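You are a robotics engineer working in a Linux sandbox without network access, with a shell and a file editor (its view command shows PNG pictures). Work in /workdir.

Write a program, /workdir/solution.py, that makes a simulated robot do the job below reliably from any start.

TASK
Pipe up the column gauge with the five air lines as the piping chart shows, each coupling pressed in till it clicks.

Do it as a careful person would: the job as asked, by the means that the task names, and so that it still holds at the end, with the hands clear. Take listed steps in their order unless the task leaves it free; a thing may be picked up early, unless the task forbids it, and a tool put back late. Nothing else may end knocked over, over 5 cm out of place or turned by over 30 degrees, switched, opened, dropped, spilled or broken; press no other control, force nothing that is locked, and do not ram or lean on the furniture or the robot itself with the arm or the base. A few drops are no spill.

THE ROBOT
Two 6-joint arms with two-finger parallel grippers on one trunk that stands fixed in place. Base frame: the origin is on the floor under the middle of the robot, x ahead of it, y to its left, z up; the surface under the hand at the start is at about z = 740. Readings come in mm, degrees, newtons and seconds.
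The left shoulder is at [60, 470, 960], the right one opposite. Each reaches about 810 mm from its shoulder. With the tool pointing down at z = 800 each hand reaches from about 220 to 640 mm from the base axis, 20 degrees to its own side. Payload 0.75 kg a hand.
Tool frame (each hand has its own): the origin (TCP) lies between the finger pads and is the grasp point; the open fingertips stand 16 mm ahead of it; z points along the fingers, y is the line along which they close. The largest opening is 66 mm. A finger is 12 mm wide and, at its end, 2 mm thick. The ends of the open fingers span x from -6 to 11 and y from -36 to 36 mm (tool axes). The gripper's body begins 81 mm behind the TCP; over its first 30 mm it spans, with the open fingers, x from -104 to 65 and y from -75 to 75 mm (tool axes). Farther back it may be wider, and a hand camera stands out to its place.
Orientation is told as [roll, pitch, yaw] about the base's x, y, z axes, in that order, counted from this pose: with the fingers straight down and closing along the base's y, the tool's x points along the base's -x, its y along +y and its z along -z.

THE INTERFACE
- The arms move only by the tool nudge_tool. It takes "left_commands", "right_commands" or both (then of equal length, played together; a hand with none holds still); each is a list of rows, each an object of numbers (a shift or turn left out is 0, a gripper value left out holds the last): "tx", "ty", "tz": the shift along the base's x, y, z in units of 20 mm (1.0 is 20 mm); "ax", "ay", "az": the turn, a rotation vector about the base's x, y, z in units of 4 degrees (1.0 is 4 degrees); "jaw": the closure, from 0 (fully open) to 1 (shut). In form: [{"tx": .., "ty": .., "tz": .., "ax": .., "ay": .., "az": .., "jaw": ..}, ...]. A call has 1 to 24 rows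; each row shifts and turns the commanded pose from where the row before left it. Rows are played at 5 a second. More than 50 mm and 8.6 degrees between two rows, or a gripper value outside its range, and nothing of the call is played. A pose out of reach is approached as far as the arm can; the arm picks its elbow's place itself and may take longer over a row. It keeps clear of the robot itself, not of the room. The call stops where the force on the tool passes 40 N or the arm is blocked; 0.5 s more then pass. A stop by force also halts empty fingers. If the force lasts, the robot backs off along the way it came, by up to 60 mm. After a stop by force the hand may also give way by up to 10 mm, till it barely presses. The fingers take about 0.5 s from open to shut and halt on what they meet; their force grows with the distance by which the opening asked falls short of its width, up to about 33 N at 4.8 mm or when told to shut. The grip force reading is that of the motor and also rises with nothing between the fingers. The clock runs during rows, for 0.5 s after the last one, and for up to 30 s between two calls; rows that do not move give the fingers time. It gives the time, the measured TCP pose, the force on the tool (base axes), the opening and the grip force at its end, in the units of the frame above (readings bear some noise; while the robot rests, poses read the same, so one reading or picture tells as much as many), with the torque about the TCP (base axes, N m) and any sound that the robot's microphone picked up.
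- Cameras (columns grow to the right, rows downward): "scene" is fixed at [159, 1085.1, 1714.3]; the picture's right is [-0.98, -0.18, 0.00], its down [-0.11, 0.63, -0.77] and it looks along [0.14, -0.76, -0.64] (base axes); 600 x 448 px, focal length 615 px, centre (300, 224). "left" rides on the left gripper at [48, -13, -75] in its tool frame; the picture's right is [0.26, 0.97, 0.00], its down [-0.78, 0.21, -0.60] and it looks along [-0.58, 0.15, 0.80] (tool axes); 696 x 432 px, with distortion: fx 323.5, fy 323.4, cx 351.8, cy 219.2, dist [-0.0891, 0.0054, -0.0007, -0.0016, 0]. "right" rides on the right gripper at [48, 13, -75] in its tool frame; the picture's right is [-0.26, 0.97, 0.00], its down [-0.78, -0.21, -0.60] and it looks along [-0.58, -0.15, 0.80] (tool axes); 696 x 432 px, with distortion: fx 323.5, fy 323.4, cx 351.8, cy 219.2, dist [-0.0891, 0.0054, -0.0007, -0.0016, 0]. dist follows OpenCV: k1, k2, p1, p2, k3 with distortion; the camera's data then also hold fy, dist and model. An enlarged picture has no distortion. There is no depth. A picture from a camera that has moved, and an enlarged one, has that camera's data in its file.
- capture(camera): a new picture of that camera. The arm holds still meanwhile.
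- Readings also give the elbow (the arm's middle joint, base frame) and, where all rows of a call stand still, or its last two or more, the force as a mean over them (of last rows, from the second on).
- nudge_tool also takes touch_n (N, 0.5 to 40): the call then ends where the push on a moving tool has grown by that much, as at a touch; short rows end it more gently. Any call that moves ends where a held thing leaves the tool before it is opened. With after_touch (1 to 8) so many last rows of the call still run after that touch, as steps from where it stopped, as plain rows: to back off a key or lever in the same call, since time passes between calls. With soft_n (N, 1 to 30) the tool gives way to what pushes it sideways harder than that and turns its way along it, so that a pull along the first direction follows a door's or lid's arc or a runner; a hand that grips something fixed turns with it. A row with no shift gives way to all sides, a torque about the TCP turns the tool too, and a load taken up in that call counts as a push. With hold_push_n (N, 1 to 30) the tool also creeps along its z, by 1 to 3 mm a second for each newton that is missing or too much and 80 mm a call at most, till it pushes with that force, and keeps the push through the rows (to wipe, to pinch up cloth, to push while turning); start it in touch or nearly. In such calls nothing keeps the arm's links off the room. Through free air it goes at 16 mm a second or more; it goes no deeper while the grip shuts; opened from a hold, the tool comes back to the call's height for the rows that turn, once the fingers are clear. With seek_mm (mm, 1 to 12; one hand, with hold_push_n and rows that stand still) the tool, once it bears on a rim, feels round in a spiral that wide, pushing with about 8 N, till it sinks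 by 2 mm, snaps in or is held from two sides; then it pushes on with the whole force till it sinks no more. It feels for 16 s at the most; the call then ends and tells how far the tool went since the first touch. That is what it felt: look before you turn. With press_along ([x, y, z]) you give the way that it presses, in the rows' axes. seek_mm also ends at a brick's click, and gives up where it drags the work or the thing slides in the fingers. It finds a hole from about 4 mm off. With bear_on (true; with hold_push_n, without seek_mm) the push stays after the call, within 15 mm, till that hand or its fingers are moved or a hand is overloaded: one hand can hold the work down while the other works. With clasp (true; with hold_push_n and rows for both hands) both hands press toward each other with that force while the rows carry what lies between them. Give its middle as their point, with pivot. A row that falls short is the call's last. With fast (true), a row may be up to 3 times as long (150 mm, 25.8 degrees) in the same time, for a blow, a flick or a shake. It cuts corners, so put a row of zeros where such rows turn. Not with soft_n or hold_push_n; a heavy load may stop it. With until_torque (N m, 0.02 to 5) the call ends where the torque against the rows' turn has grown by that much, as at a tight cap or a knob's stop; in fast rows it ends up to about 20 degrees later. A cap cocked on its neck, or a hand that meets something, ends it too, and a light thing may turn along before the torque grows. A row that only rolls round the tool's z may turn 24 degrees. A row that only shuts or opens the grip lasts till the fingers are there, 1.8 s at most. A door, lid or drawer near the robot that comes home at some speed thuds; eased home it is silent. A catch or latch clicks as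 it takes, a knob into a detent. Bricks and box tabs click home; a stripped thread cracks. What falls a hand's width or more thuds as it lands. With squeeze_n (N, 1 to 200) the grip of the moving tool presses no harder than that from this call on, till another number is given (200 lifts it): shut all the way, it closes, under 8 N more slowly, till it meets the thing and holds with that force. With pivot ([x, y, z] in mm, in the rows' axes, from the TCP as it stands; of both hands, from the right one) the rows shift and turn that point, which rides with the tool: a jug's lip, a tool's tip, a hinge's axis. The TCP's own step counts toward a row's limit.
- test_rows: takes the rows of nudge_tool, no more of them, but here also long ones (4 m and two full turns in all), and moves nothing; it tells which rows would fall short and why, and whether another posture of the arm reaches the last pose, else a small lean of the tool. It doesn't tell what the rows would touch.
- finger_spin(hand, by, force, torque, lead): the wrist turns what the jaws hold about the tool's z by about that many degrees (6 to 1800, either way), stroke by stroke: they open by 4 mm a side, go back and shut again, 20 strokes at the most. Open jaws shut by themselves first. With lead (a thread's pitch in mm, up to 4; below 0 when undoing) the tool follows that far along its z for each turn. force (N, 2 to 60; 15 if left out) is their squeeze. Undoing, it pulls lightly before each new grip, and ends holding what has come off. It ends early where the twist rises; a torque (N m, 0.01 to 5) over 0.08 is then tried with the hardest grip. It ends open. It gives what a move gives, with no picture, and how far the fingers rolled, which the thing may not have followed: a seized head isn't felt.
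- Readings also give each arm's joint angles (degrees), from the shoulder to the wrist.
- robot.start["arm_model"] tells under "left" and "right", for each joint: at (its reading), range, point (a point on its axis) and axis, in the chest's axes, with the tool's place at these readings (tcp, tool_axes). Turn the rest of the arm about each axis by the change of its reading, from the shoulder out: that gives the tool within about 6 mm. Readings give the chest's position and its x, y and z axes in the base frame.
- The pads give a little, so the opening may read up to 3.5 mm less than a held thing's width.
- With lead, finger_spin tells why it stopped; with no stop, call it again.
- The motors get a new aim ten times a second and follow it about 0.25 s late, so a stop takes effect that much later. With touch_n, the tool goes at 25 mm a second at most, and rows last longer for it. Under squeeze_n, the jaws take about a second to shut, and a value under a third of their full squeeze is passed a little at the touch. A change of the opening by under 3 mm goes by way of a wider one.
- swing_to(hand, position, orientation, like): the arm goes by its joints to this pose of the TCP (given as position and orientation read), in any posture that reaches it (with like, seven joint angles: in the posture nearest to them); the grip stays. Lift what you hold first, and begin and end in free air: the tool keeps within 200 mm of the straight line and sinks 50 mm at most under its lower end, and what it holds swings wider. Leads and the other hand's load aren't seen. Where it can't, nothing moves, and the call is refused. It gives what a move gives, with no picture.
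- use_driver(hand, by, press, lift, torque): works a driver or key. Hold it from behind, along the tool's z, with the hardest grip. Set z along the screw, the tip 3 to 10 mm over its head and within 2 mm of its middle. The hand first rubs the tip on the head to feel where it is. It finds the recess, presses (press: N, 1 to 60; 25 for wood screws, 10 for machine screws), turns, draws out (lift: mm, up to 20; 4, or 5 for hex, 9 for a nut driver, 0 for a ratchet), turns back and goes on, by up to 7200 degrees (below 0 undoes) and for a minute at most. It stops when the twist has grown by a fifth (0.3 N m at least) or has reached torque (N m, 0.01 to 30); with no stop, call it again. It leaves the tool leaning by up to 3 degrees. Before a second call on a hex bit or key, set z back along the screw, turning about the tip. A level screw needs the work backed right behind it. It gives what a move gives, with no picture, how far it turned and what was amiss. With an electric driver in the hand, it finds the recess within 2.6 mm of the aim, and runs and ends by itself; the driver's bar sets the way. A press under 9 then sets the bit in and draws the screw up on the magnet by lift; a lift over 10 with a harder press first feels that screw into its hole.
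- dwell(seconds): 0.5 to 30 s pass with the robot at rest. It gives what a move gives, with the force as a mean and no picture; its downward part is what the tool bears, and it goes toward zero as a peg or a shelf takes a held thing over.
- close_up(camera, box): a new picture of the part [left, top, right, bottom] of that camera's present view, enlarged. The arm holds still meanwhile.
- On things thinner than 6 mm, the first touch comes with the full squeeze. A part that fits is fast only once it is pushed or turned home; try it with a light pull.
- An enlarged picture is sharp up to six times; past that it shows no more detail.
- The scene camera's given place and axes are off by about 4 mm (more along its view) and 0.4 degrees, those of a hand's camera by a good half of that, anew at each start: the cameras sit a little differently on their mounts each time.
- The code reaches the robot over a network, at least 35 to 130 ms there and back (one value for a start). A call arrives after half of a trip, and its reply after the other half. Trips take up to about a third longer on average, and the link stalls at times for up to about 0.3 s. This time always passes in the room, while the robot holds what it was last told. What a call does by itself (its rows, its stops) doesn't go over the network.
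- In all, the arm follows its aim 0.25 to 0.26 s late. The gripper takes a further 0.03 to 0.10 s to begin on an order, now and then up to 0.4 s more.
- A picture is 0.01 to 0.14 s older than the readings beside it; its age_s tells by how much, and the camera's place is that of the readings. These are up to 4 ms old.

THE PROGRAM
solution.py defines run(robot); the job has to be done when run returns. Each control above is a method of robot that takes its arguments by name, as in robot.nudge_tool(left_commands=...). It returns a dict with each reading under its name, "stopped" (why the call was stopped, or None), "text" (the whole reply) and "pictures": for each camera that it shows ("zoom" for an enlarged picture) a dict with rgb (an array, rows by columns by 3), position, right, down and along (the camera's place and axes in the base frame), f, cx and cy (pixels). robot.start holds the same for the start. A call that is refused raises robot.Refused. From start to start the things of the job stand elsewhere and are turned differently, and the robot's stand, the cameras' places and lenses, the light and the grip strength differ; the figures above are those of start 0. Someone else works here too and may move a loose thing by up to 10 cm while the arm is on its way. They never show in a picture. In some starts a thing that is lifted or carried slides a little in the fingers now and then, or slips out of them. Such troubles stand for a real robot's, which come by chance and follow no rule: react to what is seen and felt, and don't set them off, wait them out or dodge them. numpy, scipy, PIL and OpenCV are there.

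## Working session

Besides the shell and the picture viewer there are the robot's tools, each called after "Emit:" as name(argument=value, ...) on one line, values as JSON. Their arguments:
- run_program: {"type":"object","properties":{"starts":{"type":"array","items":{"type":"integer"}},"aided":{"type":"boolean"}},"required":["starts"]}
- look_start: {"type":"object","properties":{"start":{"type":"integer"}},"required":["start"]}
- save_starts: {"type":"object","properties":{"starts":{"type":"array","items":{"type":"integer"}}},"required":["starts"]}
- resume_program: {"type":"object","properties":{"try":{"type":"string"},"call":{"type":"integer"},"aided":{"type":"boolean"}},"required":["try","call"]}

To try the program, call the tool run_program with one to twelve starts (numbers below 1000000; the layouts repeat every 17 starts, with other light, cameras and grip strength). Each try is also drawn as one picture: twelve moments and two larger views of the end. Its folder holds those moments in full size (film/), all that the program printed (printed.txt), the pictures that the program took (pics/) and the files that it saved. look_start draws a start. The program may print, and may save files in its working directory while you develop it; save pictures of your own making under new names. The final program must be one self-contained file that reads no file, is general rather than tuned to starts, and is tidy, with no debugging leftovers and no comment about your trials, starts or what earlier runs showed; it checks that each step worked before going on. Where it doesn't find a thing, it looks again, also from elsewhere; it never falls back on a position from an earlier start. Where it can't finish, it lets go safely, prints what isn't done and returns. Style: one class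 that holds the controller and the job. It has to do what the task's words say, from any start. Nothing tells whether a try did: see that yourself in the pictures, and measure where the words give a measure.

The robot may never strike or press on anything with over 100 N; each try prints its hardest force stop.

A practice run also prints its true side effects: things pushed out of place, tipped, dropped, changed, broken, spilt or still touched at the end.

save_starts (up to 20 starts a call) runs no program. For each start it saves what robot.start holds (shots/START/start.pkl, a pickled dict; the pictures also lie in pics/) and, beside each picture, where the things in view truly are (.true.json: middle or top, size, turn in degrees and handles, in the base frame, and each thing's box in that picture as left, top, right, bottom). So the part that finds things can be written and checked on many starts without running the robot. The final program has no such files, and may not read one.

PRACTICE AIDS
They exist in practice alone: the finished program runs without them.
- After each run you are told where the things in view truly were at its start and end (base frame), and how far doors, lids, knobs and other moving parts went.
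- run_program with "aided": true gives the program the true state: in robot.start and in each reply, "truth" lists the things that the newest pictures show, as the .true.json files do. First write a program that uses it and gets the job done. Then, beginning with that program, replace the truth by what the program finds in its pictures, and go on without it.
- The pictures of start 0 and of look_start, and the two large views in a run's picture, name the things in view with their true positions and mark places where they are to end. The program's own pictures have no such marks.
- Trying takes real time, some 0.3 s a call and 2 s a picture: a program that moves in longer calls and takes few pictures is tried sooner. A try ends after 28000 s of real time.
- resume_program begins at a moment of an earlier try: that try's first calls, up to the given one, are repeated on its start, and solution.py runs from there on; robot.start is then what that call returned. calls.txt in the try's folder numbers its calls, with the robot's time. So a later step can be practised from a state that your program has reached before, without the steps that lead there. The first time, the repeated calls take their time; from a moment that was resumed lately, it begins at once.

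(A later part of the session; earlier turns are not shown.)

View /workdir/v/m.jpg

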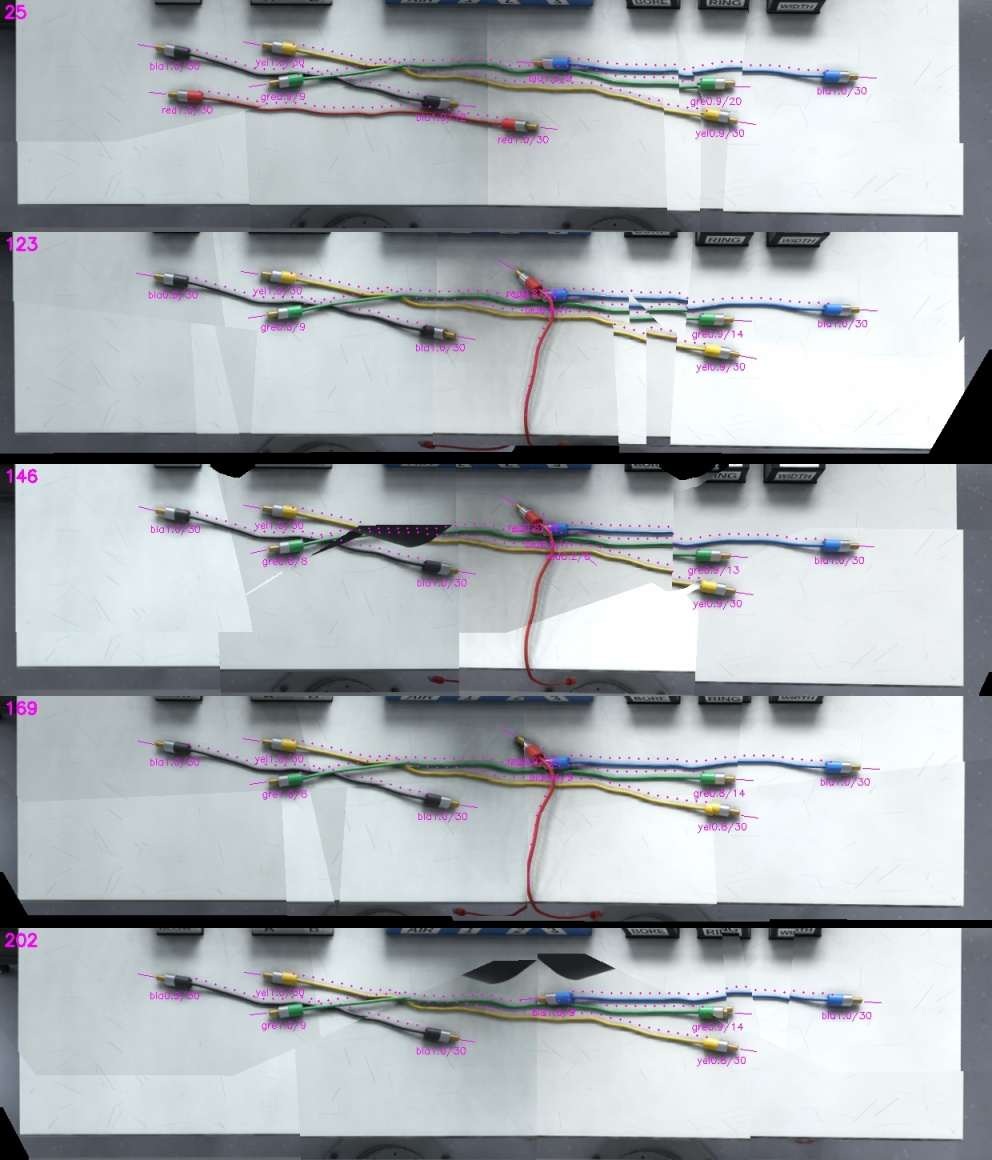

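View /workdir/runs/021_start19/film.png

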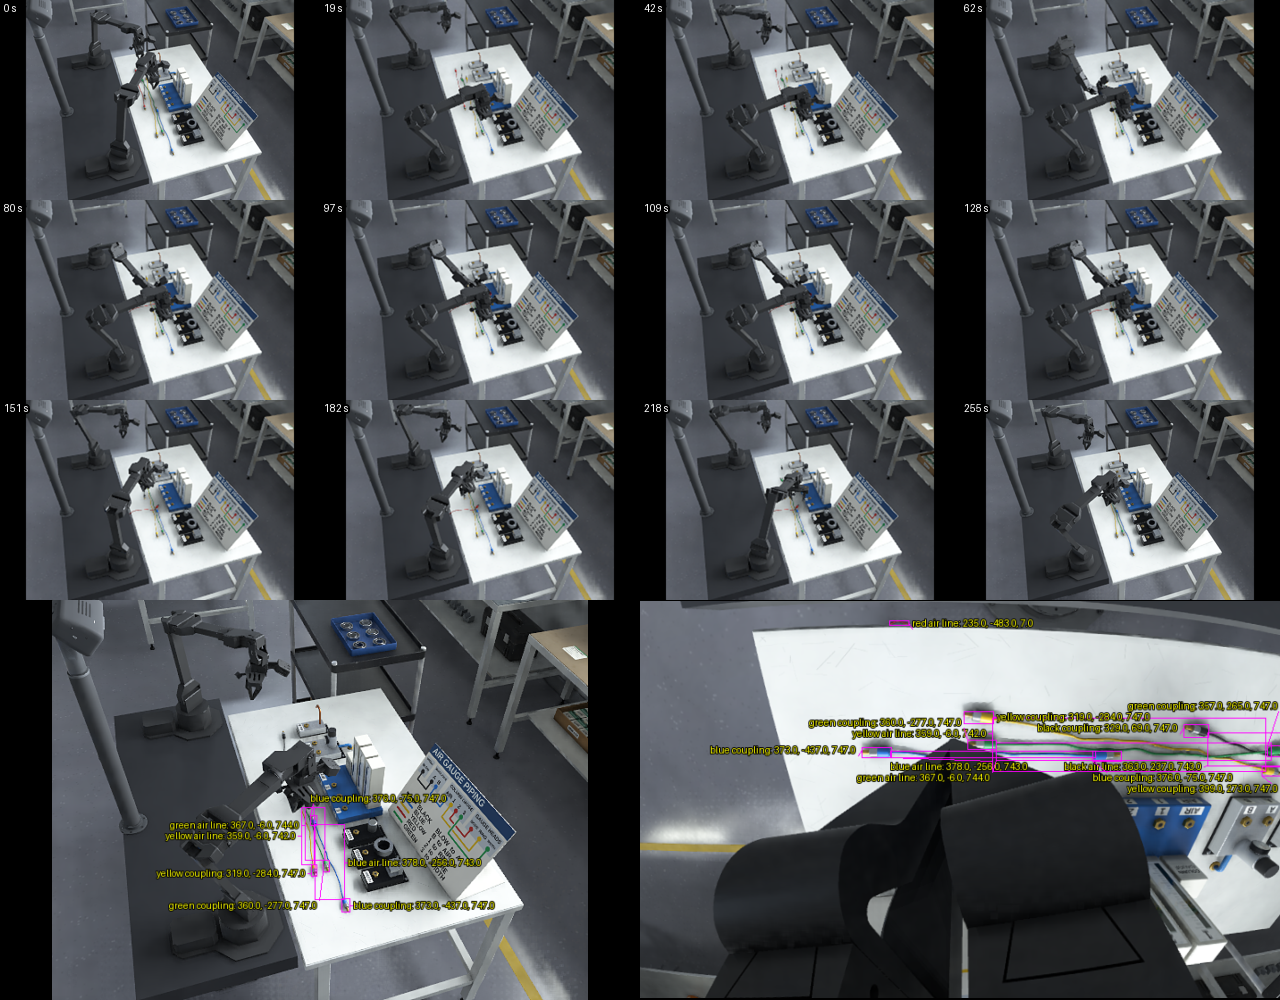

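```bash
cd /workdir && wc -l src/*.py && cat src/a_geometry.py
```

```text
  146 src/a_geometry.py
  438 src/b_vision.py
  838 src/c_job.py
   52 src/d_dev.py
 1474 total
"""Pipe up the column gauge: press the ten couplings of five air lines into the ports that the chart names.

Lengths are in mm and angles in degrees, in the base frame unless said otherwise.
"""
from itertools import permutations
from types import SimpleNamespace

import cv2
import numpy as np
from scipy.optimize import least_squares
from scipy.sparse import csr_matrix
from scipy.sparse.csgraph import dijkstra
from scipy.spatial.distance import cdist
from scipy.spatial.transform import Rotation

# The piping chart, and each line's length between the middles of its couplings.
CHART = {"black": ("BLOW", "A"), "blue": ("B", "AIR"), "yellow": ("1", "RING"),
         "red": ("2", "BORE"), "green": ("3", "WIDTH")}
LINE_LENGTH = {"black": 345, "blue": 363, "yellow": 563, "red": 423, "green": 543}

# The ports are hex nuts in one row; each is given by its distance to the left of port 2.
PORTS = {"BLOW": 417.5, "A": 303, "B": 248.5, "AIR": 120, "1": 60, "2": 0, "3": -60,
         "BORE": -175, "RING": -265, "WIDTH": -355}
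LONE_PORTS = {"left": ("BLOW",), "right": ("BORE", "RING", "WIDTH")}      # far from their neighbours

TABLE_Z = 740
NUT_Z = TABLE_Z + 42
CARRY_Z = TABLE_Z + 130
BLOCK_FRONT, TABLE_FRONT = -33, -290     # ahead of the row of ports

# A coupling: brass nose, steel sleeve, coloured collar. Its frame has z toward the nose.
HALF_LENGTH, RADIUS, NOSE_RADIUS, NOSE_LENGTH, SLEEVE_END = 21.5, 7, 3.4, 13, 25
LYING_Z = TABLE_Z + RADIUS
ARCH = 110                               # of a line's length goes into the arch over a seated coupling

# A coupling is gripped this far behind its middle, with the fingers leaning toward its nose, so that
# the hand's camera sees both the nose and the port while it is pressed in.
GRIP_BACK, GRIP_LEAN = 8, 33
NOMINAL_HOLD = np.array([7.0, 0, 15]), Rotation.from_euler("y", 90 - GRIP_LEAN, degrees=True).as_matrix()
FINGER_CORNER = np.array([11.0, 0, 16])          # the lowest point of the fingers while they press
GRIP_PUSH = 13                                   # N; beyond this a coupling may slide in the grip
FULL_OPENING, LOOK_OPENING, PICK_OPENING, SNUG_OPENING, HOSE_OPENING = 66, 36, 19, 15, 6.5

SIDE, OTHER = {"left": 1, "right": -1}, {"left": "right", "right": "left"}
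HAND_LENGTH = 199.7                                         # from the wrist to the TCP
JOINT_STIFFNESS = np.array([200, 240, 160, 90, 90, 30])     # N m per radian, from the shoulder out
UP = np.array([0, 0, 1.0])
STAR = np.r_[np.eye(3), -np.eye(3)]


def unit(v):
    return v / np.linalg.norm(v, axis=-1, keepdims=True)


def norm(v):
    return float(np.linalg.norm(v))


def wrap(angle):
    return (angle + 180) % 360 - 180


def ramp(x, zero, one):
    return np.clip((x - zero) / (one - zero), 0, 1)


def variant(thing, **changes):
    return SimpleNamespace(**{**vars(thing), **changes})


def turn(vector):
    return cv2.Rodrigues(np.radians(np.asarray(vector, float)))[0]


def turn_of(axes):
    return np.degrees(Rotation.from_matrix(axes).as_rotvec())


def level(yaw):
    return np.array([np.cos(np.radians(yaw)), np.sin(np.radians(yaw)), 0])


def bearing(v):
    return float(np.degrees(np.arctan2(v[1], v[0])))


def row_of(shift, swing):
    """A shift and a turn as a row of nudge_tool."""
    return dict(zip(("tx", "ty", "tz", "ax", "ay", "az"), np.r_[shift / 20, swing / 4].tolist()))


def tool_axes(yaw, lean):
    """Tool axes with level fingers: x points toward yaw, and z leans that way from straight down."""
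    a, s, c = level(yaw), np.sin(np.radians(lean)), np.cos(np.radians(lean))
    return np.array([c * a + s * UP, [a[1], -a[0], 0], s * a - c * UP]).T


def yaw_and_lean(axes):
    yaw = bearing([-axes[1, 1], axes[0, 1]])
    return yaw, float(np.degrees(np.arctan2(axes[:, 2] @ level(yaw), -axes[2, 2])))


def grip_pose(centre, yaw, lean, skew=0):
    """The tool's pose when its fingertips touch the table on both sides of a lying coupling."""
    axes = tool_axes(yaw + skew, lean)
    drop = -min(axes[2] @ [x, 0, 16] for x in (-6, 11))
    return centre - GRIP_BACK * level(yaw) - axes[:, 2] * (drop - RADIUS) / -axes[2, 2], axes


def shoulder(hand):
    return np.array([60, 470 * SIDE[hand], 960.0])


def posture(hand, tcp, axes):
    """The wrist's reach and its three joint angles at a pose, or None if the arm can't take it."""
    wrist = tcp - HAND_LENGTH * axes[:, 2] - shoulder(hand)
    reach, upper, fore = norm(wrist), 306, 300
    corners = tcp + HAND @ axes.T
    if not 190 < reach < 594 or np.any((corners[:, 0] < 182) & (corners[:, 2] < 885)):
        return None
    slope = np.degrees(np.arctan2(np.hypot(wrist[0], wrist[1]), wrist[2]))
    lift = slope - np.degrees(np.arccos((upper**2 + reach**2 - fore**2) / (2 * upper * reach))) - 11.3
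    pitch = slope + np.degrees(np.arccos((fore**2 + reach**2 - upper**2) / (2 * fore * reach)))
    m = (turn([0, 0, bearing(wrist)]) @ turn([0, pitch, 0])).T @ axes
    roll, spin = bearing(m[:, 2]), bearing([-m[2, 0], m[2, 1]])
    bend = np.degrees(np.arccos(np.clip(m[2, 2], -1, 1)))
    if lift > 62 or bend > 118 or max(abs(roll), abs(spin)) > 171:
        return None
    return SimpleNamespace(reach=reach, roll=roll, bend=bend, spin=spin)


def finger_points(opening, side):
    return np.array([(x, side * (opening / 2 + y), z)
                     for z, back, front, thick in ((16, -6, 11, 2), (-10, -12, 17, 9), (-35, -19, 24, 15), (-60, -25, 32, 20))
                     for x in (back, front) for y in (0, thick)])


def hand_points(opening):
    """Corners of the fingers, the rail and the camera housings, in the tool frame."""
    half = np.array([(22, 75, -81), (-22, 75, -81), (22, 75, -110), (-22, 75, -110), (22, 45, -81), (-22, 45, -81),
                     (-104, 25, -100), (-112, 25, -135), (-62, 25, -118), (66, 24, -82), (56, 24, -68)])
    half = np.r_[half, finger_points(opening, 1)]
    return np.r_[half, half * [1, -1, 1]]


HAND = hand_points(25)
```

```bash
cd /workdir && head -c 29000 src/b_vision.py
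```

```text
# ---------------------------------------------------------------------------------------------- pictures

def make_view(picture):
    u, _, vt = np.linalg.svd(np.array([picture["right"], picture["down"], picture["along"]], float).T)
    return SimpleNamespace(rgb=picture["rgb"], p=np.array(picture["position"], float), R=u @ vt,
                           f=np.array([picture["f"], picture.get("fy", picture["f"])]),
                           c=np.array([picture["cx"], picture["cy"]]) - 0.5,
                           dist=np.array(picture.get("dist", np.zeros(5)), float))


def project(view, points):
    q = (points - view.p) @ view.R
    depth = np.maximum(q[..., 2], 1.0)
    x, y = q[..., 0] / depth, q[..., 1] / depth
    k1, k2, p1, p2, k3 = view.dist
    r = np.minimum(x * x + y * y, 3.0)
    g = 1 + r * (k1 + r * (k2 + r * k3))
    return np.stack([x * g + 2 * p1 * x * y + p2 * (r + 2 * x * x),
                     y * g + p1 * (r + 2 * y * y) + 2 * p2 * x * y], -1) * view.f + view.c


def rays(view, pixels):
    """Rays of unit depth through pixels of an enlarged picture."""
    q = (np.array(pixels, float).reshape(-1, 2) - view.c) / view.f
    return np.c_[q, np.ones(len(q))] @ view.R.T


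def inside(view, pixels, margin=1):
    size = np.array(view.rgb.shape[1::-1])
    return np.all((pixels > margin) & (pixels < size - 1 - margin), -1)


def sample(image, pixels):
    grid = pixels.reshape(-1, pixels.shape[-2], 2).astype(np.float32)
    parts = [cv2.remap(image, grid[i:i + 30000], None, cv2.INTER_LINEAR, borderMode=cv2.BORDER_REPLICATE)
             for i in range(0, len(grid), 30000)]
    return np.concatenate(parts).reshape(pixels.shape[:-1] + image.shape[2:])


def tints(rgb, seen):
    """How well each pixel fits each colour, with the table taken as white."""
    pixels = rgb[seen][::7]
    pale = pixels[np.ptp(pixels, axis=1) < 0.3 * pixels.mean(1) + 5]
    white = np.full(3, 200.0)
    if len(pale) > 20:
        white = np.median(pale[pale.mean(1) >= 0.7 * np.percentile(pale.mean(1), 95)], 0) + 1
    hue, sat, val = cv2.cvtColor((rgb / white).astype(np.float32), cv2.COLOR_RGB2HSV).transpose(2, 0, 1)
    sat = sat * val / (val + 0.04)
    maps = {name: ramp(np.abs(wrap(hue - middle)), width + 8, width - 4) * ramp(sat, 0.18, 0.38)
            for name, middle, width in (("red", 0, 22), ("yellow", 45, 17), ("green", 138, 35), ("blue", 216, 22))}
    maps["brass"] = ramp(np.abs(hue - 43), 27, 17) * ramp(sat, 0.12, 0.32)
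    maps["grey"] = ramp(sat, 0.4, 0.2)
    maps["black"] = maps["grey"] * ramp(val, 0.58, 0.4)
    maps["value"] = val
    return {name: (m * seen).astype(np.float32) for name, m in maps.items()}


def top_view(view, z):
    """The picture laid out on a level plane, 1 mm a pixel, x along the rows; the fingers are left out."""
    height, width = view.rgb.shape[:2]
    corners = rays(view, [(u, v) for u in (0, width) for v in (0, height)])
    corners = corners[:, :2] * (view.p[2] - z) / np.maximum(-corners[:, 2:], 1e-3)
    low, high = view.p[:2] + np.clip([corners.min(0) - 10, corners.max(0) + 10], -550, 550)
    y, x = np.meshgrid(np.arange(low[1], high[1] + 30), np.arange(low[0], high[0] + 30))
    pixels = project(view, np.dstack([x, y, np.full(x.shape, z)]))
    free = np.ones((height, width), np.uint8)
    for finger in view.fingers:
        outline = cv2.convexHull(np.clip(project(view, finger), -20000, 20000).astype(np.int32))
        cv2.fillConvexPoly(free, outline, 0)
    seen = inside(view, pixels) & (sample(free, pixels) > 0)
    seen[[0, -1]] = seen[:, [0, -1]] = False
    scale = view.f[0] * -view.R[2, 2] / (view.p[2] - z)
    rgb = sample(cv2.GaussianBlur(view.rgb, (0, 0), max(0.35 * scale, 0.3)), pixels).astype(np.float32)
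    maps = tints(rgb, seen)
    top = SimpleNamespace(corner=low, z=z, eye=view.p, seen=seen, maps=maps, hoses=hose_maps(maps))
    top.rgb = rgb * seen[..., None]  #D
    return top


def peaks(score, least, apart):
    found = np.argwhere((score > least) & (score >= cv2.dilate(score, np.ones((apart, apart)))))
    return found[np.argsort(-score[tuple(found.T)])]


def find_nuts(top):
    """The middles of brass rings of a nut's size."""
    radius = np.hypot(*np.mgrid[-21:22, -21:22])

    def ring(inner, outer):
        kernel = ((radius >= inner) & (radius <= outer)).astype(np.float32)
        return cv2.filter2D(top.maps["brass"], -1, kernel / kernel.sum())

    score = ring(5.5, 8.2)**2 * (1 - ring(0, 3)) * np.clip(1 - 2 * ring(17, 21), 0, 1)
    score = cv2.GaussianBlur(score, (0, 0), 1)
    nuts = []
    for i, j in peaks(score, 0.3, 25)[:14]:
        w = np.maximum(cv2.getRectSubPix(score, (7, 7), (float(j), float(i))) - 0.6 * score[i, j], 0)
        nuts.append(np.r_[top.corner + [i, j] + np.array([w.sum(1), w.sum(0)]) @ np.arange(-3, 4) / w.sum(), top.z])
    return nuts


def match_row(nuts):
    """Pairs (index of a nut, port) for the placing of the row of ports that explains the most nuts."""
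    names, marks = list(PORTS), np.array(list(PORTS.values()))
    spots = np.array([nut[1] + 1j * nut[0] for nut in nuts])
    best, pairs = 0, []
    for i, j in np.ndindex(len(spots), len(spots)):
        for a, b in zip(*np.triu_indices(len(marks), 1)):
            scale = (spots[i] - spots[j]) / (marks[a] - marks[b])
            if abs(scale - 1) < 0.25:
                miss = np.abs(spots[:, None] - spots[i] - scale * (marks - marks[a]))
                score = np.exp(-(miss.min(0) / 9)**2).sum()
                if score > best:
                    best, pairs = score, [(k, names[m.argmin()]) for k, m in enumerate(miss) if m.min() < 22]
    return pairs


def patch(along, across):
    return np.array([(a, b) for a in along for b in across], float)


# Parts of a lying coupling and of what lies round it: height over its axis, points along and across it.
PARTS = {"collar": (7, patch((-19, -15, -11, -7), (-4.5, -1.5, 1.5, 4.5))),
         "sleeve": (6, patch((-0.5, 2.5, 5.5), (-4, -2, 0, 2, 4))),
         "nose": (3, patch((13, 15, 17, 19), (-1.5, 0, 1.5))),
         "hose": (0, patch((-26, -29, -32), (0,))),
         "round nose": (0, np.r_[patch((11, 14, 17, 20, 23), (-8, 8)), patch((28,), (-6, -3, 0, 3, 6))]),
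         "beside collar": (0, patch((-18, -14, -10, -6), (-11.5, 11.5))),
         "beside hose": (0, patch((-29, -33), (-7, 7)))}


def coupling_score(top, colour, poses):
    """How much each pose (x, y, yaw) looks like a lying coupling of this colour, from 0 to 1."""
    c, s = np.cos(np.radians(poses[:, 2:])), np.sin(np.radians(poses[:, 2:]))
    eye = (top.eye[:2] - poses[0, :2]) / (top.eye[2] - top.z)
    x, y = poses[:, :1] - top.corner[0], poses[:, 1:2] - top.corner[1]

    def at(name, part):
        height, points = PARTS[part]
        a, b = points[:, 0] - height * (eye[0] * c + eye[1] * s), points[:, 1]
        return sample(top.maps[name], np.stack([y + a * s + b * c, x + a * c - b * s], -1))

    def mean(name, part):
        return at(name, part).mean(1)

    sleeve, stray = at("grey", "sleeve").reshape(-1, 3, 5).mean(1), at("brass", "round nose")
    terms = [mean(colour, "collar")**1.5, (sleeve.min(1) + sleeve.mean(1)) / 2,
             0.15 + 0.85 * mean("brass", "nose"), 1 - 0.3 * stray.max(1) - 0.6 * stray.mean(1)]
    if colour == "black":
        dark = mean("value", "collar") + 0.02
        flanks, behind = (at("value", part).reshape(len(poses), -1, 2).mean(1) for part in ("beside collar", "beside hose"))
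        terms += [ramp(mean("value", "sleeve") / dark, 1.1, 1.7), ramp(flanks.max(1) / dark, 1.1, 2.2),
                  0.25 + 0.75 * ramp(behind.mean(1) / (mean("value", "hose") + 0.02), 1.05, 1.7),
                  0.5 + 0.5 * ramp(behind.min(1) / dark, 1.0, 1.5)]
    else:
        terms += [1 - 0.9 * mean(colour, "beside collar"), 0.5 + 0.5 * mean(colour, "hose"),
                  1 - 0.7 * mean(colour, "beside hose")]
    return np.prod(terms, 0)


def find_couplings(top, colour):
    """Lying couplings of one colour, searched for round each blob that may be a collar."""
    blobs = cv2.GaussianBlur(top.maps[colour], (0, 0), 3.5) - 0.8 * cv2.GaussianBlur(top.maps[colour], (0, 0), 10)
    found = []
    for collar in peaks(blobs, 0.25, 9)[:40] + top.corner:
        trials = np.mgrid[-3:4:3, -3:4:3, 0:360:10].reshape(3, -1).T.astype(float)
        for step in (1.5, 0.7, 0):
            yaws = np.radians(trials[:, 2])
            poses = trials + np.c_[collar + 12.5 * np.c_[np.cos(yaws), np.sin(yaws)], 0 * yaws]
            score = coupling_score(top, colour, poses)
            if score.max() < 0.08:
                break
            trials = trials[score.argmax()] + step * np.mgrid[-2:3, -2:3, -6:7:3].reshape(3, -1).T
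        if score.max() > 0.22:
            pose = poses[score > 0.95 * score.max()].mean(0)
            found.append(SimpleNamespace(colour=colour, p=np.r_[pose[:2], top.z], yaw=wrap(pose[2]), score=score.max(), tail=0))
    return found


def hose_maps(maps):
    """How well each pixel fits each line's hose; black has to be a thin dark ridge, which a shadow is not."""
    value = maps["value"]
    ridge = cv2.morphologyEx(value, cv2.MORPH_CLOSE, np.ones((17, 17)))
    hoses = {colour: maps[colour] for colour in CHART}
    hoses["black"] = (maps["grey"] * ramp(value / (ridge + 0.01), 0.5, 0.3) * (value > 0)).astype(np.float32)
    return hoses


def find_strands(top):
    """Points on the hoses and collars, by colour, 2 mm apart; specks are left out."""
    strands = {}
    for colour, fit in top.hoses.items():
        _, labels, stats, _ = cv2.connectedComponentsWithStats((fit > 0.6).astype(np.uint8))
        kept = (fit > 0.6) & (stats[labels, cv2.CC_STAT_AREA] > 60)
        strands[colour] = 2 * np.argwhere(kept[::2, ::2]) + top.corner
    return strands


def join_tops(tops, corner, shape, colours):
    """One map of the hoses from several top views, each shifted till these lines agree with the earlier views."""
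    whole = SimpleNamespace(corner=corner, hoses={colour: np.zeros(shape, np.float32) for colour in CHART})
    remoteness = np.full(shape, np.inf)
    whole.rgb = np.zeros(shape + (3,), np.float32)  #D
    for top in tops:
        def placed(image):
            x, y = top.corner - corner
            return cv2.warpAffine(image.astype(np.float32), np.array([[1, 0, y], [0, 1, x]]), shape[::-1])

        def overlap(old, new):
            return np.maximum(cv2.matchTemplate(np.pad(old.astype(np.float32), 14), placed(new), cv2.TM_CCORR), 0)

        common, old, new = np.zeros((3, 29, 29))
        for colour in colours:
            common += overlap(whole.hoses[colour], top.hoses[colour])
            old += overlap(whole.hoses[colour]**2, top.seen)
            new += overlap(remoteness < np.inf, top.hoses[colour]**2)
        shifts = np.mgrid[-14:15, -14:15].reshape(2, -1).T
        top.shift = shifts[np.argmax((common / (np.sqrt(old * new) + 100)).ravel() - 4e-4 * np.sum(shifts**2, 1))]
        top.corner = top.corner + top.shift
        rows, columns = np.indices(shape)
        distance = np.hypot(rows + corner[0] - top.eye[0] - 100, columns + corner[1] - top.eye[1])
        better = (distance < remoteness) & (cv2.erode(placed(top.seen), np.ones((7, 7))) > 0.9)
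        remoteness[better] = distance[better]
        for colour in CHART:
            whole.hoses[colour][better] = placed(top.hoses[colour])[better]
        whole.rgb[better] = placed(top.rgb)[better]  #D
    return whole


def hose_tips(whole, colour, known):
    """Adds to the known tips of a line, till there are two, the far points of its longest stretch on the table."""
    shown = whole.hoses[colour] > 0.6
    shown[:45] = shown[-15:] = False
    labels = cv2.connectedComponents(cv2.dilate(shown.astype(np.uint8), np.ones((9, 9))))[1] * shown
    sizes = np.bincount(labels[shown], minlength=1)
    points = np.argwhere(labels == sizes.argmax()) + whole.corner
    while len(known) < 2 and sizes.max() > 200:
        known = known + [points[cdist(points, known or [points.mean(0)]).argmax()]]
    return known


def trace_hose(whole, colour, tips):
    """The course of a hose between two points, in pixels of the map: the way that keeps best to its colour."""
    fit = cv2.GaussianBlur(whole.hoses[colour], (0, 0), 0.8)
    cost, index = (1 + 12 * (1 - fit)**2).ravel(), np.arange(fit.size).reshape(fit.shape)
    a = np.tile(index[1:-1, 1:-1].ravel(), 4)
    b = a + np.repeat([1, fit.shape[1], fit.shape[1] - 1, fit.shape[1] + 1], len(a) // 4)
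    lengths = np.repeat([1, 1, 1.41, 1.41], len(a) // 4)
    graph = csr_matrix(((cost[a] + cost[b]) * lengths, (a, b)), (fit.size, fit.size))
    node, goal = (index[tuple(np.clip(tip - whole.corner, 1, np.array(fit.shape) - 2).astype(int))] for tip in tips)
    onward = dijkstra(graph, False, goal, return_predecessors=True)[1]
    nodes = []
    while node >= 0:
        nodes.append(node)
        node = onward[node]
    return np.c_[np.unravel_index(nodes, fit.shape)]


def find_crossings(whole, courses, loose):
    """Pairs (upper, lower) of crossing lines: the course of the lower one shows the upper one's colour."""
    found = []
    for upper, lower in permutations(courses, 2):
        course = courses[lower]
        own, other = (whole.hoses[colour][tuple(course.T)] for colour in (lower, upper))
        cover = (other * (1 - own)) * (cdist(course, courses[upper]).min(1) < 3)
        for end in loose[upper]:
            body = (end.p + np.arange(-18, 10, 3)[:, None] * level(end.yaw))[:, :2] - whole.corner
            cover = np.maximum(cover, 0.5 * (1 - own) * (cdist(course, body).min(1) < 5))
        if np.convolve(cover * (course[:, 0] < len(whole.hoses[lower]) - 18), np.ones(7)).max() > 1:
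            found.append((upper, lower))
    return found


def clearance(strands, colour, centre, yaw):
    """How far to the side of a coupling's axis other lines keep, along the stretch where the fingers grip it."""
    points = np.concatenate([p for c, p in strands.items() if c != colour]) - centre[:2]
    along, across = points @ level(yaw)[:2], np.abs(points @ level(yaw + 90)[:2])
    return np.sort(np.r_[across[np.abs(along + GRIP_BACK + 1) < 12], [30] * 3])[2]


def clutter(strands, colour, centre, reach):
    """How much of other lines lies round a place; a hose across it gives about 1."""
    points = np.concatenate([p for c, p in strands.items() if c != colour]) - centre[:2]
    return np.sum(np.hypot(*points.T) < reach) / (2 * reach)


# ---------------------------------------------------------------------------------------------- edge fits
# An outline is a list of curves (points, outward directions, whether the edge is one of brass).

def arc(radius, z, first, last, count):
    angles = np.linspace(first, last, count)
    return np.c_[radius * np.cos(angles), radius * np.sin(angles), np.full(count, z)]


def nut_outline(eye):
    """The upper and side edges of a port's nut and the rim of its socket; the origin is the top's middle."""
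    corners = np.concatenate([arc(r, z, 0, 5 * np.pi / 3, 6) for r, z in ((9.2, 0), (10.4, -0.65), (10.4, -7.2))])
    toward = unit(eye)
    right = unit(np.cross(UP, toward) + [1e-6, 0, 0])
    flat = (corners - eye) @ np.array([right, np.cross(toward, right)]).T / -((corners - eye) @ toward)[:, None]
    hull = cv2.convexHull((flat * 1000).astype(np.float32), returnPoints=False)[:, 0]
    rim = arc(4.6, 0.26, 0, 2 * np.pi * 39 / 40, 40)
    curves = [(rim, -rim, True)]
    for i, j in zip(hull, np.roll(hull, -1)):
        length = norm(flat[i] - flat[j]) * norm(eye)
        if length >= 2.5 and min(i, j) < 12:
            points = corners[i] + np.linspace(0.7 / length, 1 - 0.7 / length, int(length / 0.8))[:, None] * (corners[j] - corners[i])
            curves.append((points, points + 3.6 * UP, True))
    return curves


def coupling_outline(eye):
    """The flanks of nose, sleeve and collar, and the near halves of the rims between them."""
    facing, distance = np.arctan2(eye[1], eye[0]), np.hypot(eye[0], eye[1])
    curves = []
    for radius, first, last, brass in ((NOSE_RADIUS, 1.45, NOSE_LENGTH - 3, True), (RADIUS, NOSE_LENGTH + 1, SLEEVE_END - 0.5, False),
                                       (RADIUS, SLEEVE_END + 1, 2 * HALF_LENGTH - 2.2, False)):
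        for side in (-1, 1):
            angle = facing + side * np.arccos(radius / max(distance, radius))
            points = arc(radius, 0, angle, angle, 1) + (HALF_LENGTH - np.arange(first, last, 0.6))[:, None] * UP
            curves.append((points, points * [1, 1, 0], brass))
    for radius, back, span, count in ((NOSE_RADIUS - 0.95, 0, 1.1, 9), (RADIUS - 0.5, NOSE_LENGTH, 1.2, 24), (RADIUS, SLEEVE_END, 1.3, 26)):
        points = arc(radius, HALF_LENGTH - back, facing - span, facing + span, count)
        curves.append((points, UP + 0 * points, back == 0))
    return curves


def edge_points(view, outline, p, R):
    """An outline's points, their pixels, their outward normals in the picture, and which are brass."""
    curves = outline((view.p - p) @ R)
    points, outward = (np.concatenate([curve[k] for curve in curves]) for k in (0, 1))
    along = np.concatenate([np.gradient(curve[0], axis=0) for curve in curves])
    brass = np.concatenate([[curve[2]] * len(curve[0]) for curve in curves])
    pixels = project(view, p + points @ R.T)
    tangent, out = (project(view, p + (points + 0.01 * unit(d)) @ R.T) - pixels for d in (along, outward))
    normals = unit(np.c_[tangent[:, 1], -tangent[:, 0]])
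    return points, pixels, normals * np.sign(np.sum(normals * out, 1))[:, None], brass


def log_channels(view, blur):
    logs = np.log(view.rgb.astype(np.float32) + 25)
    return cv2.GaussianBlur(np.dstack([logs, logs[..., 0] - logs[..., 2]]), (0, 0), blur)


def edge_strength(step, brass):
    return np.where(brass, -step[..., 3], np.sqrt(np.mean(step[..., :3]**2, -1)))


def search_outline(view, outline, poses, span):
    """Of these poses, each shifted across the picture by up to span, the one that lies best on edges."""
    scale = view.f[0] / ((poses[0][0] - view.p) @ view.R[:, 2])
    blur = max(0.3 * scale, 1.0)
    channels = log_channels(view, blur) * np.float32(2.5 * blur)
    gx, gy = cv2.Sobel(channels, -1, 1, 0, scale=1 / 8), cv2.Sobel(channels, -1, 0, 1, scale=1 / 8)
    steps = np.arange(-span * scale, span * scale + 1, 1.5 * blur)
    shifts = np.stack(np.meshgrid(steps, steps), -1).reshape(-1, 2)
    best = (-np.inf,)
    for p, R in poses:
        _, pixels, normals, brass = (a[::2] for a in edge_points(view, outline, p, R))
        pixels = pixels + shifts[:, None]
        strength = edge_strength(sample(gx, pixels) * normals[:, :1] + sample(gy, pixels) * normals[:, 1:], brass)
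        score = (np.tanh(strength / 0.35) * inside(view, pixels)) @ (1 + brass) / (1 + brass).sum()
        if score.max() > best[0]:
            ray = rays(view, project(view, p) + shifts[score.argmax()])[0]
            best = (score.max(), view.p + ray * ((p - view.p) @ view.R[:, 2]), R)
    return best[1:]


def fit_outline(view, outline, start, leeway):
    """Pull an outline onto the picture's edges. Gives its pose and the share of it that lies on edges."""
    p, R = start
    leeway = np.array(leeway, float)
    scale = view.f[0] / ((p - view.p) @ view.R[:, 2])
    channels = log_channels(view, 0.9)
    for reach in (1.2, 0.8, 0.5, 0.3, 0.3):
        points, pixels, normals, brass = edge_points(view, outline, p, R)
        width = max(reach * scale, 2.5)
        offsets = np.arange(-np.ceil(width) - 2, np.ceil(width) + 2.1, 0.5)
        sideways = 0.15 * scale * np.c_[-normals[:, 1], normals[:, 0]]
        profile = np.mean([sample(channels, (pixels + k * sideways)[:, None] + offsets[:, None] * normals[:, None])
                           for k in range(-2, 3)], 0)
        strength, offsets = edge_strength(profile[:, 4:] - profile[:, :-4], brass[:, None]), offsets[2:-2]
        peak = np.pad((strength[:, 1:-1] >= strength[:, :-2]) & (strength[:, 1:-1] > strength[:, 2:]), ((0, 0), (1, 1)))
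        merit = peak * np.minimum(strength, 0.25 + 0.2 * strength) * np.exp(-0.5 * (offsets / width)**2)
        k, i = np.arange(len(points)), np.clip(merit.argmax(1), 1, len(offsets) - 2)
        before, top, after = strength[k, i - 1], strength[k, i], strength[k, i + 1]
        goals = pixels + normals * (offsets[i] + 0.25 * peak[k, i] * (before - after) / np.minimum(before - 2 * top + after, -1e-6))[:, None]
        trust = ramp(top, 0.02, 0.12) * peak[k, i] * inside(view, pixels)
        for step in range(5):
            misses = np.array([np.sum((project(view, p + R @ x[:3] + points @ (R @ turn(x[3:])).T) - goals) * normals, 1)
                               for x in np.r_[np.zeros((1, 6)), 0.01 * np.eye(6)]]) / scale
            miss, slopes = misses[0], (misses[1:] - misses[0]) / 0.01
            weight = trust / (1 + (miss / max(reach / (2 + step), 0.07, 0.7 / scale))**2)**2 / max(0.12, 1.2 / scale)**2
            drift = np.r_[(p - start[0]) @ R, turn_of(start[1].T @ R)]
            x = -np.linalg.solve((slopes * weight) @ slopes.T + np.diag(leeway**-2), slopes @ (weight * miss) + drift / leeway**2)
            p, R = p + R @ x[:3], R @ turn(x[3:])
    good = (np.abs(miss) < max(0.12, 1 / scale)) & (trust > 0.3)
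    fit = SimpleNamespace(p=p, R=R, share=good.sum() / max(inside(view, pixels).sum(), 0.6 * len(good)))
    fit.pixels, fit.good = pixels, good  #D
    return fit


def best_fit(view, outline, groups, span, leeway):
    """Search and fit from each group of poses, and keep the fit that lies best on the edges."""
    fits = [fit_outline(view, outline, search_outline(view, outline, poses, span), leeway) for poses in groups]
    fit = max(fits, key=lambda fit: fit.share)
    dbg_fit(view, fit)  #D
    return fit


def fit_coupling(view, groups, span):
    return best_fit(view, coupling_outline, groups, span, (10, 10, 10, 8, 8, 0.01))


def fit_lying(view, end, depths, span):
    """Improve a lying coupling's place and yaw, which may be off by these depths. False if it doesn't fit."""
    groups = [[(end.p + depth * unit(end.p - view.p), np.array([level(yaw + 90), UP, level(yaw)]).T)
               for yaw in end.yaw + np.array([-4, 0, 4])] for depth in depths]
    fit = fit_coupling(view, groups, span)
    dbg("   fit %.2f" % fit.share, fit.p - end.p, wrap(bearing(fit.R[:, 2]) - end.yaw))  #D
    good = fit.share > (0.75 if abs(fit.p[2] - end.p[2]) > max(depths) + 1 else 0.55)
    if good:
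        end.p, end.yaw = fit.p, bearing(fit.R[:, 2])
    return good


def fit_nut(view, place, axes, span):
    """Fit a nut near a place; if it fits badly, try also with glare taken for brass."""
    depths = np.linspace(-span, span, 3 * int(span / 10 + 1)).reshape(3, -1)
    groups = [[(place + depth * unit(place - view.p), axes) for depth in group] for group in depths]
    fits = []
    for rgb in (view.rgb, np.where(view.rgb.min(2, keepdims=True) > 215, np.uint8([255, 225, 130]), view.rgb)):
        fits.append(best_fit(variant(view, rgb=rgb), nut_outline, groups, span, (10, 10, 10, 6, 6, 10)))
        if fits[0].share > 0.75:
            break
    return max(fits, key=lambda fit: fit.share)
```

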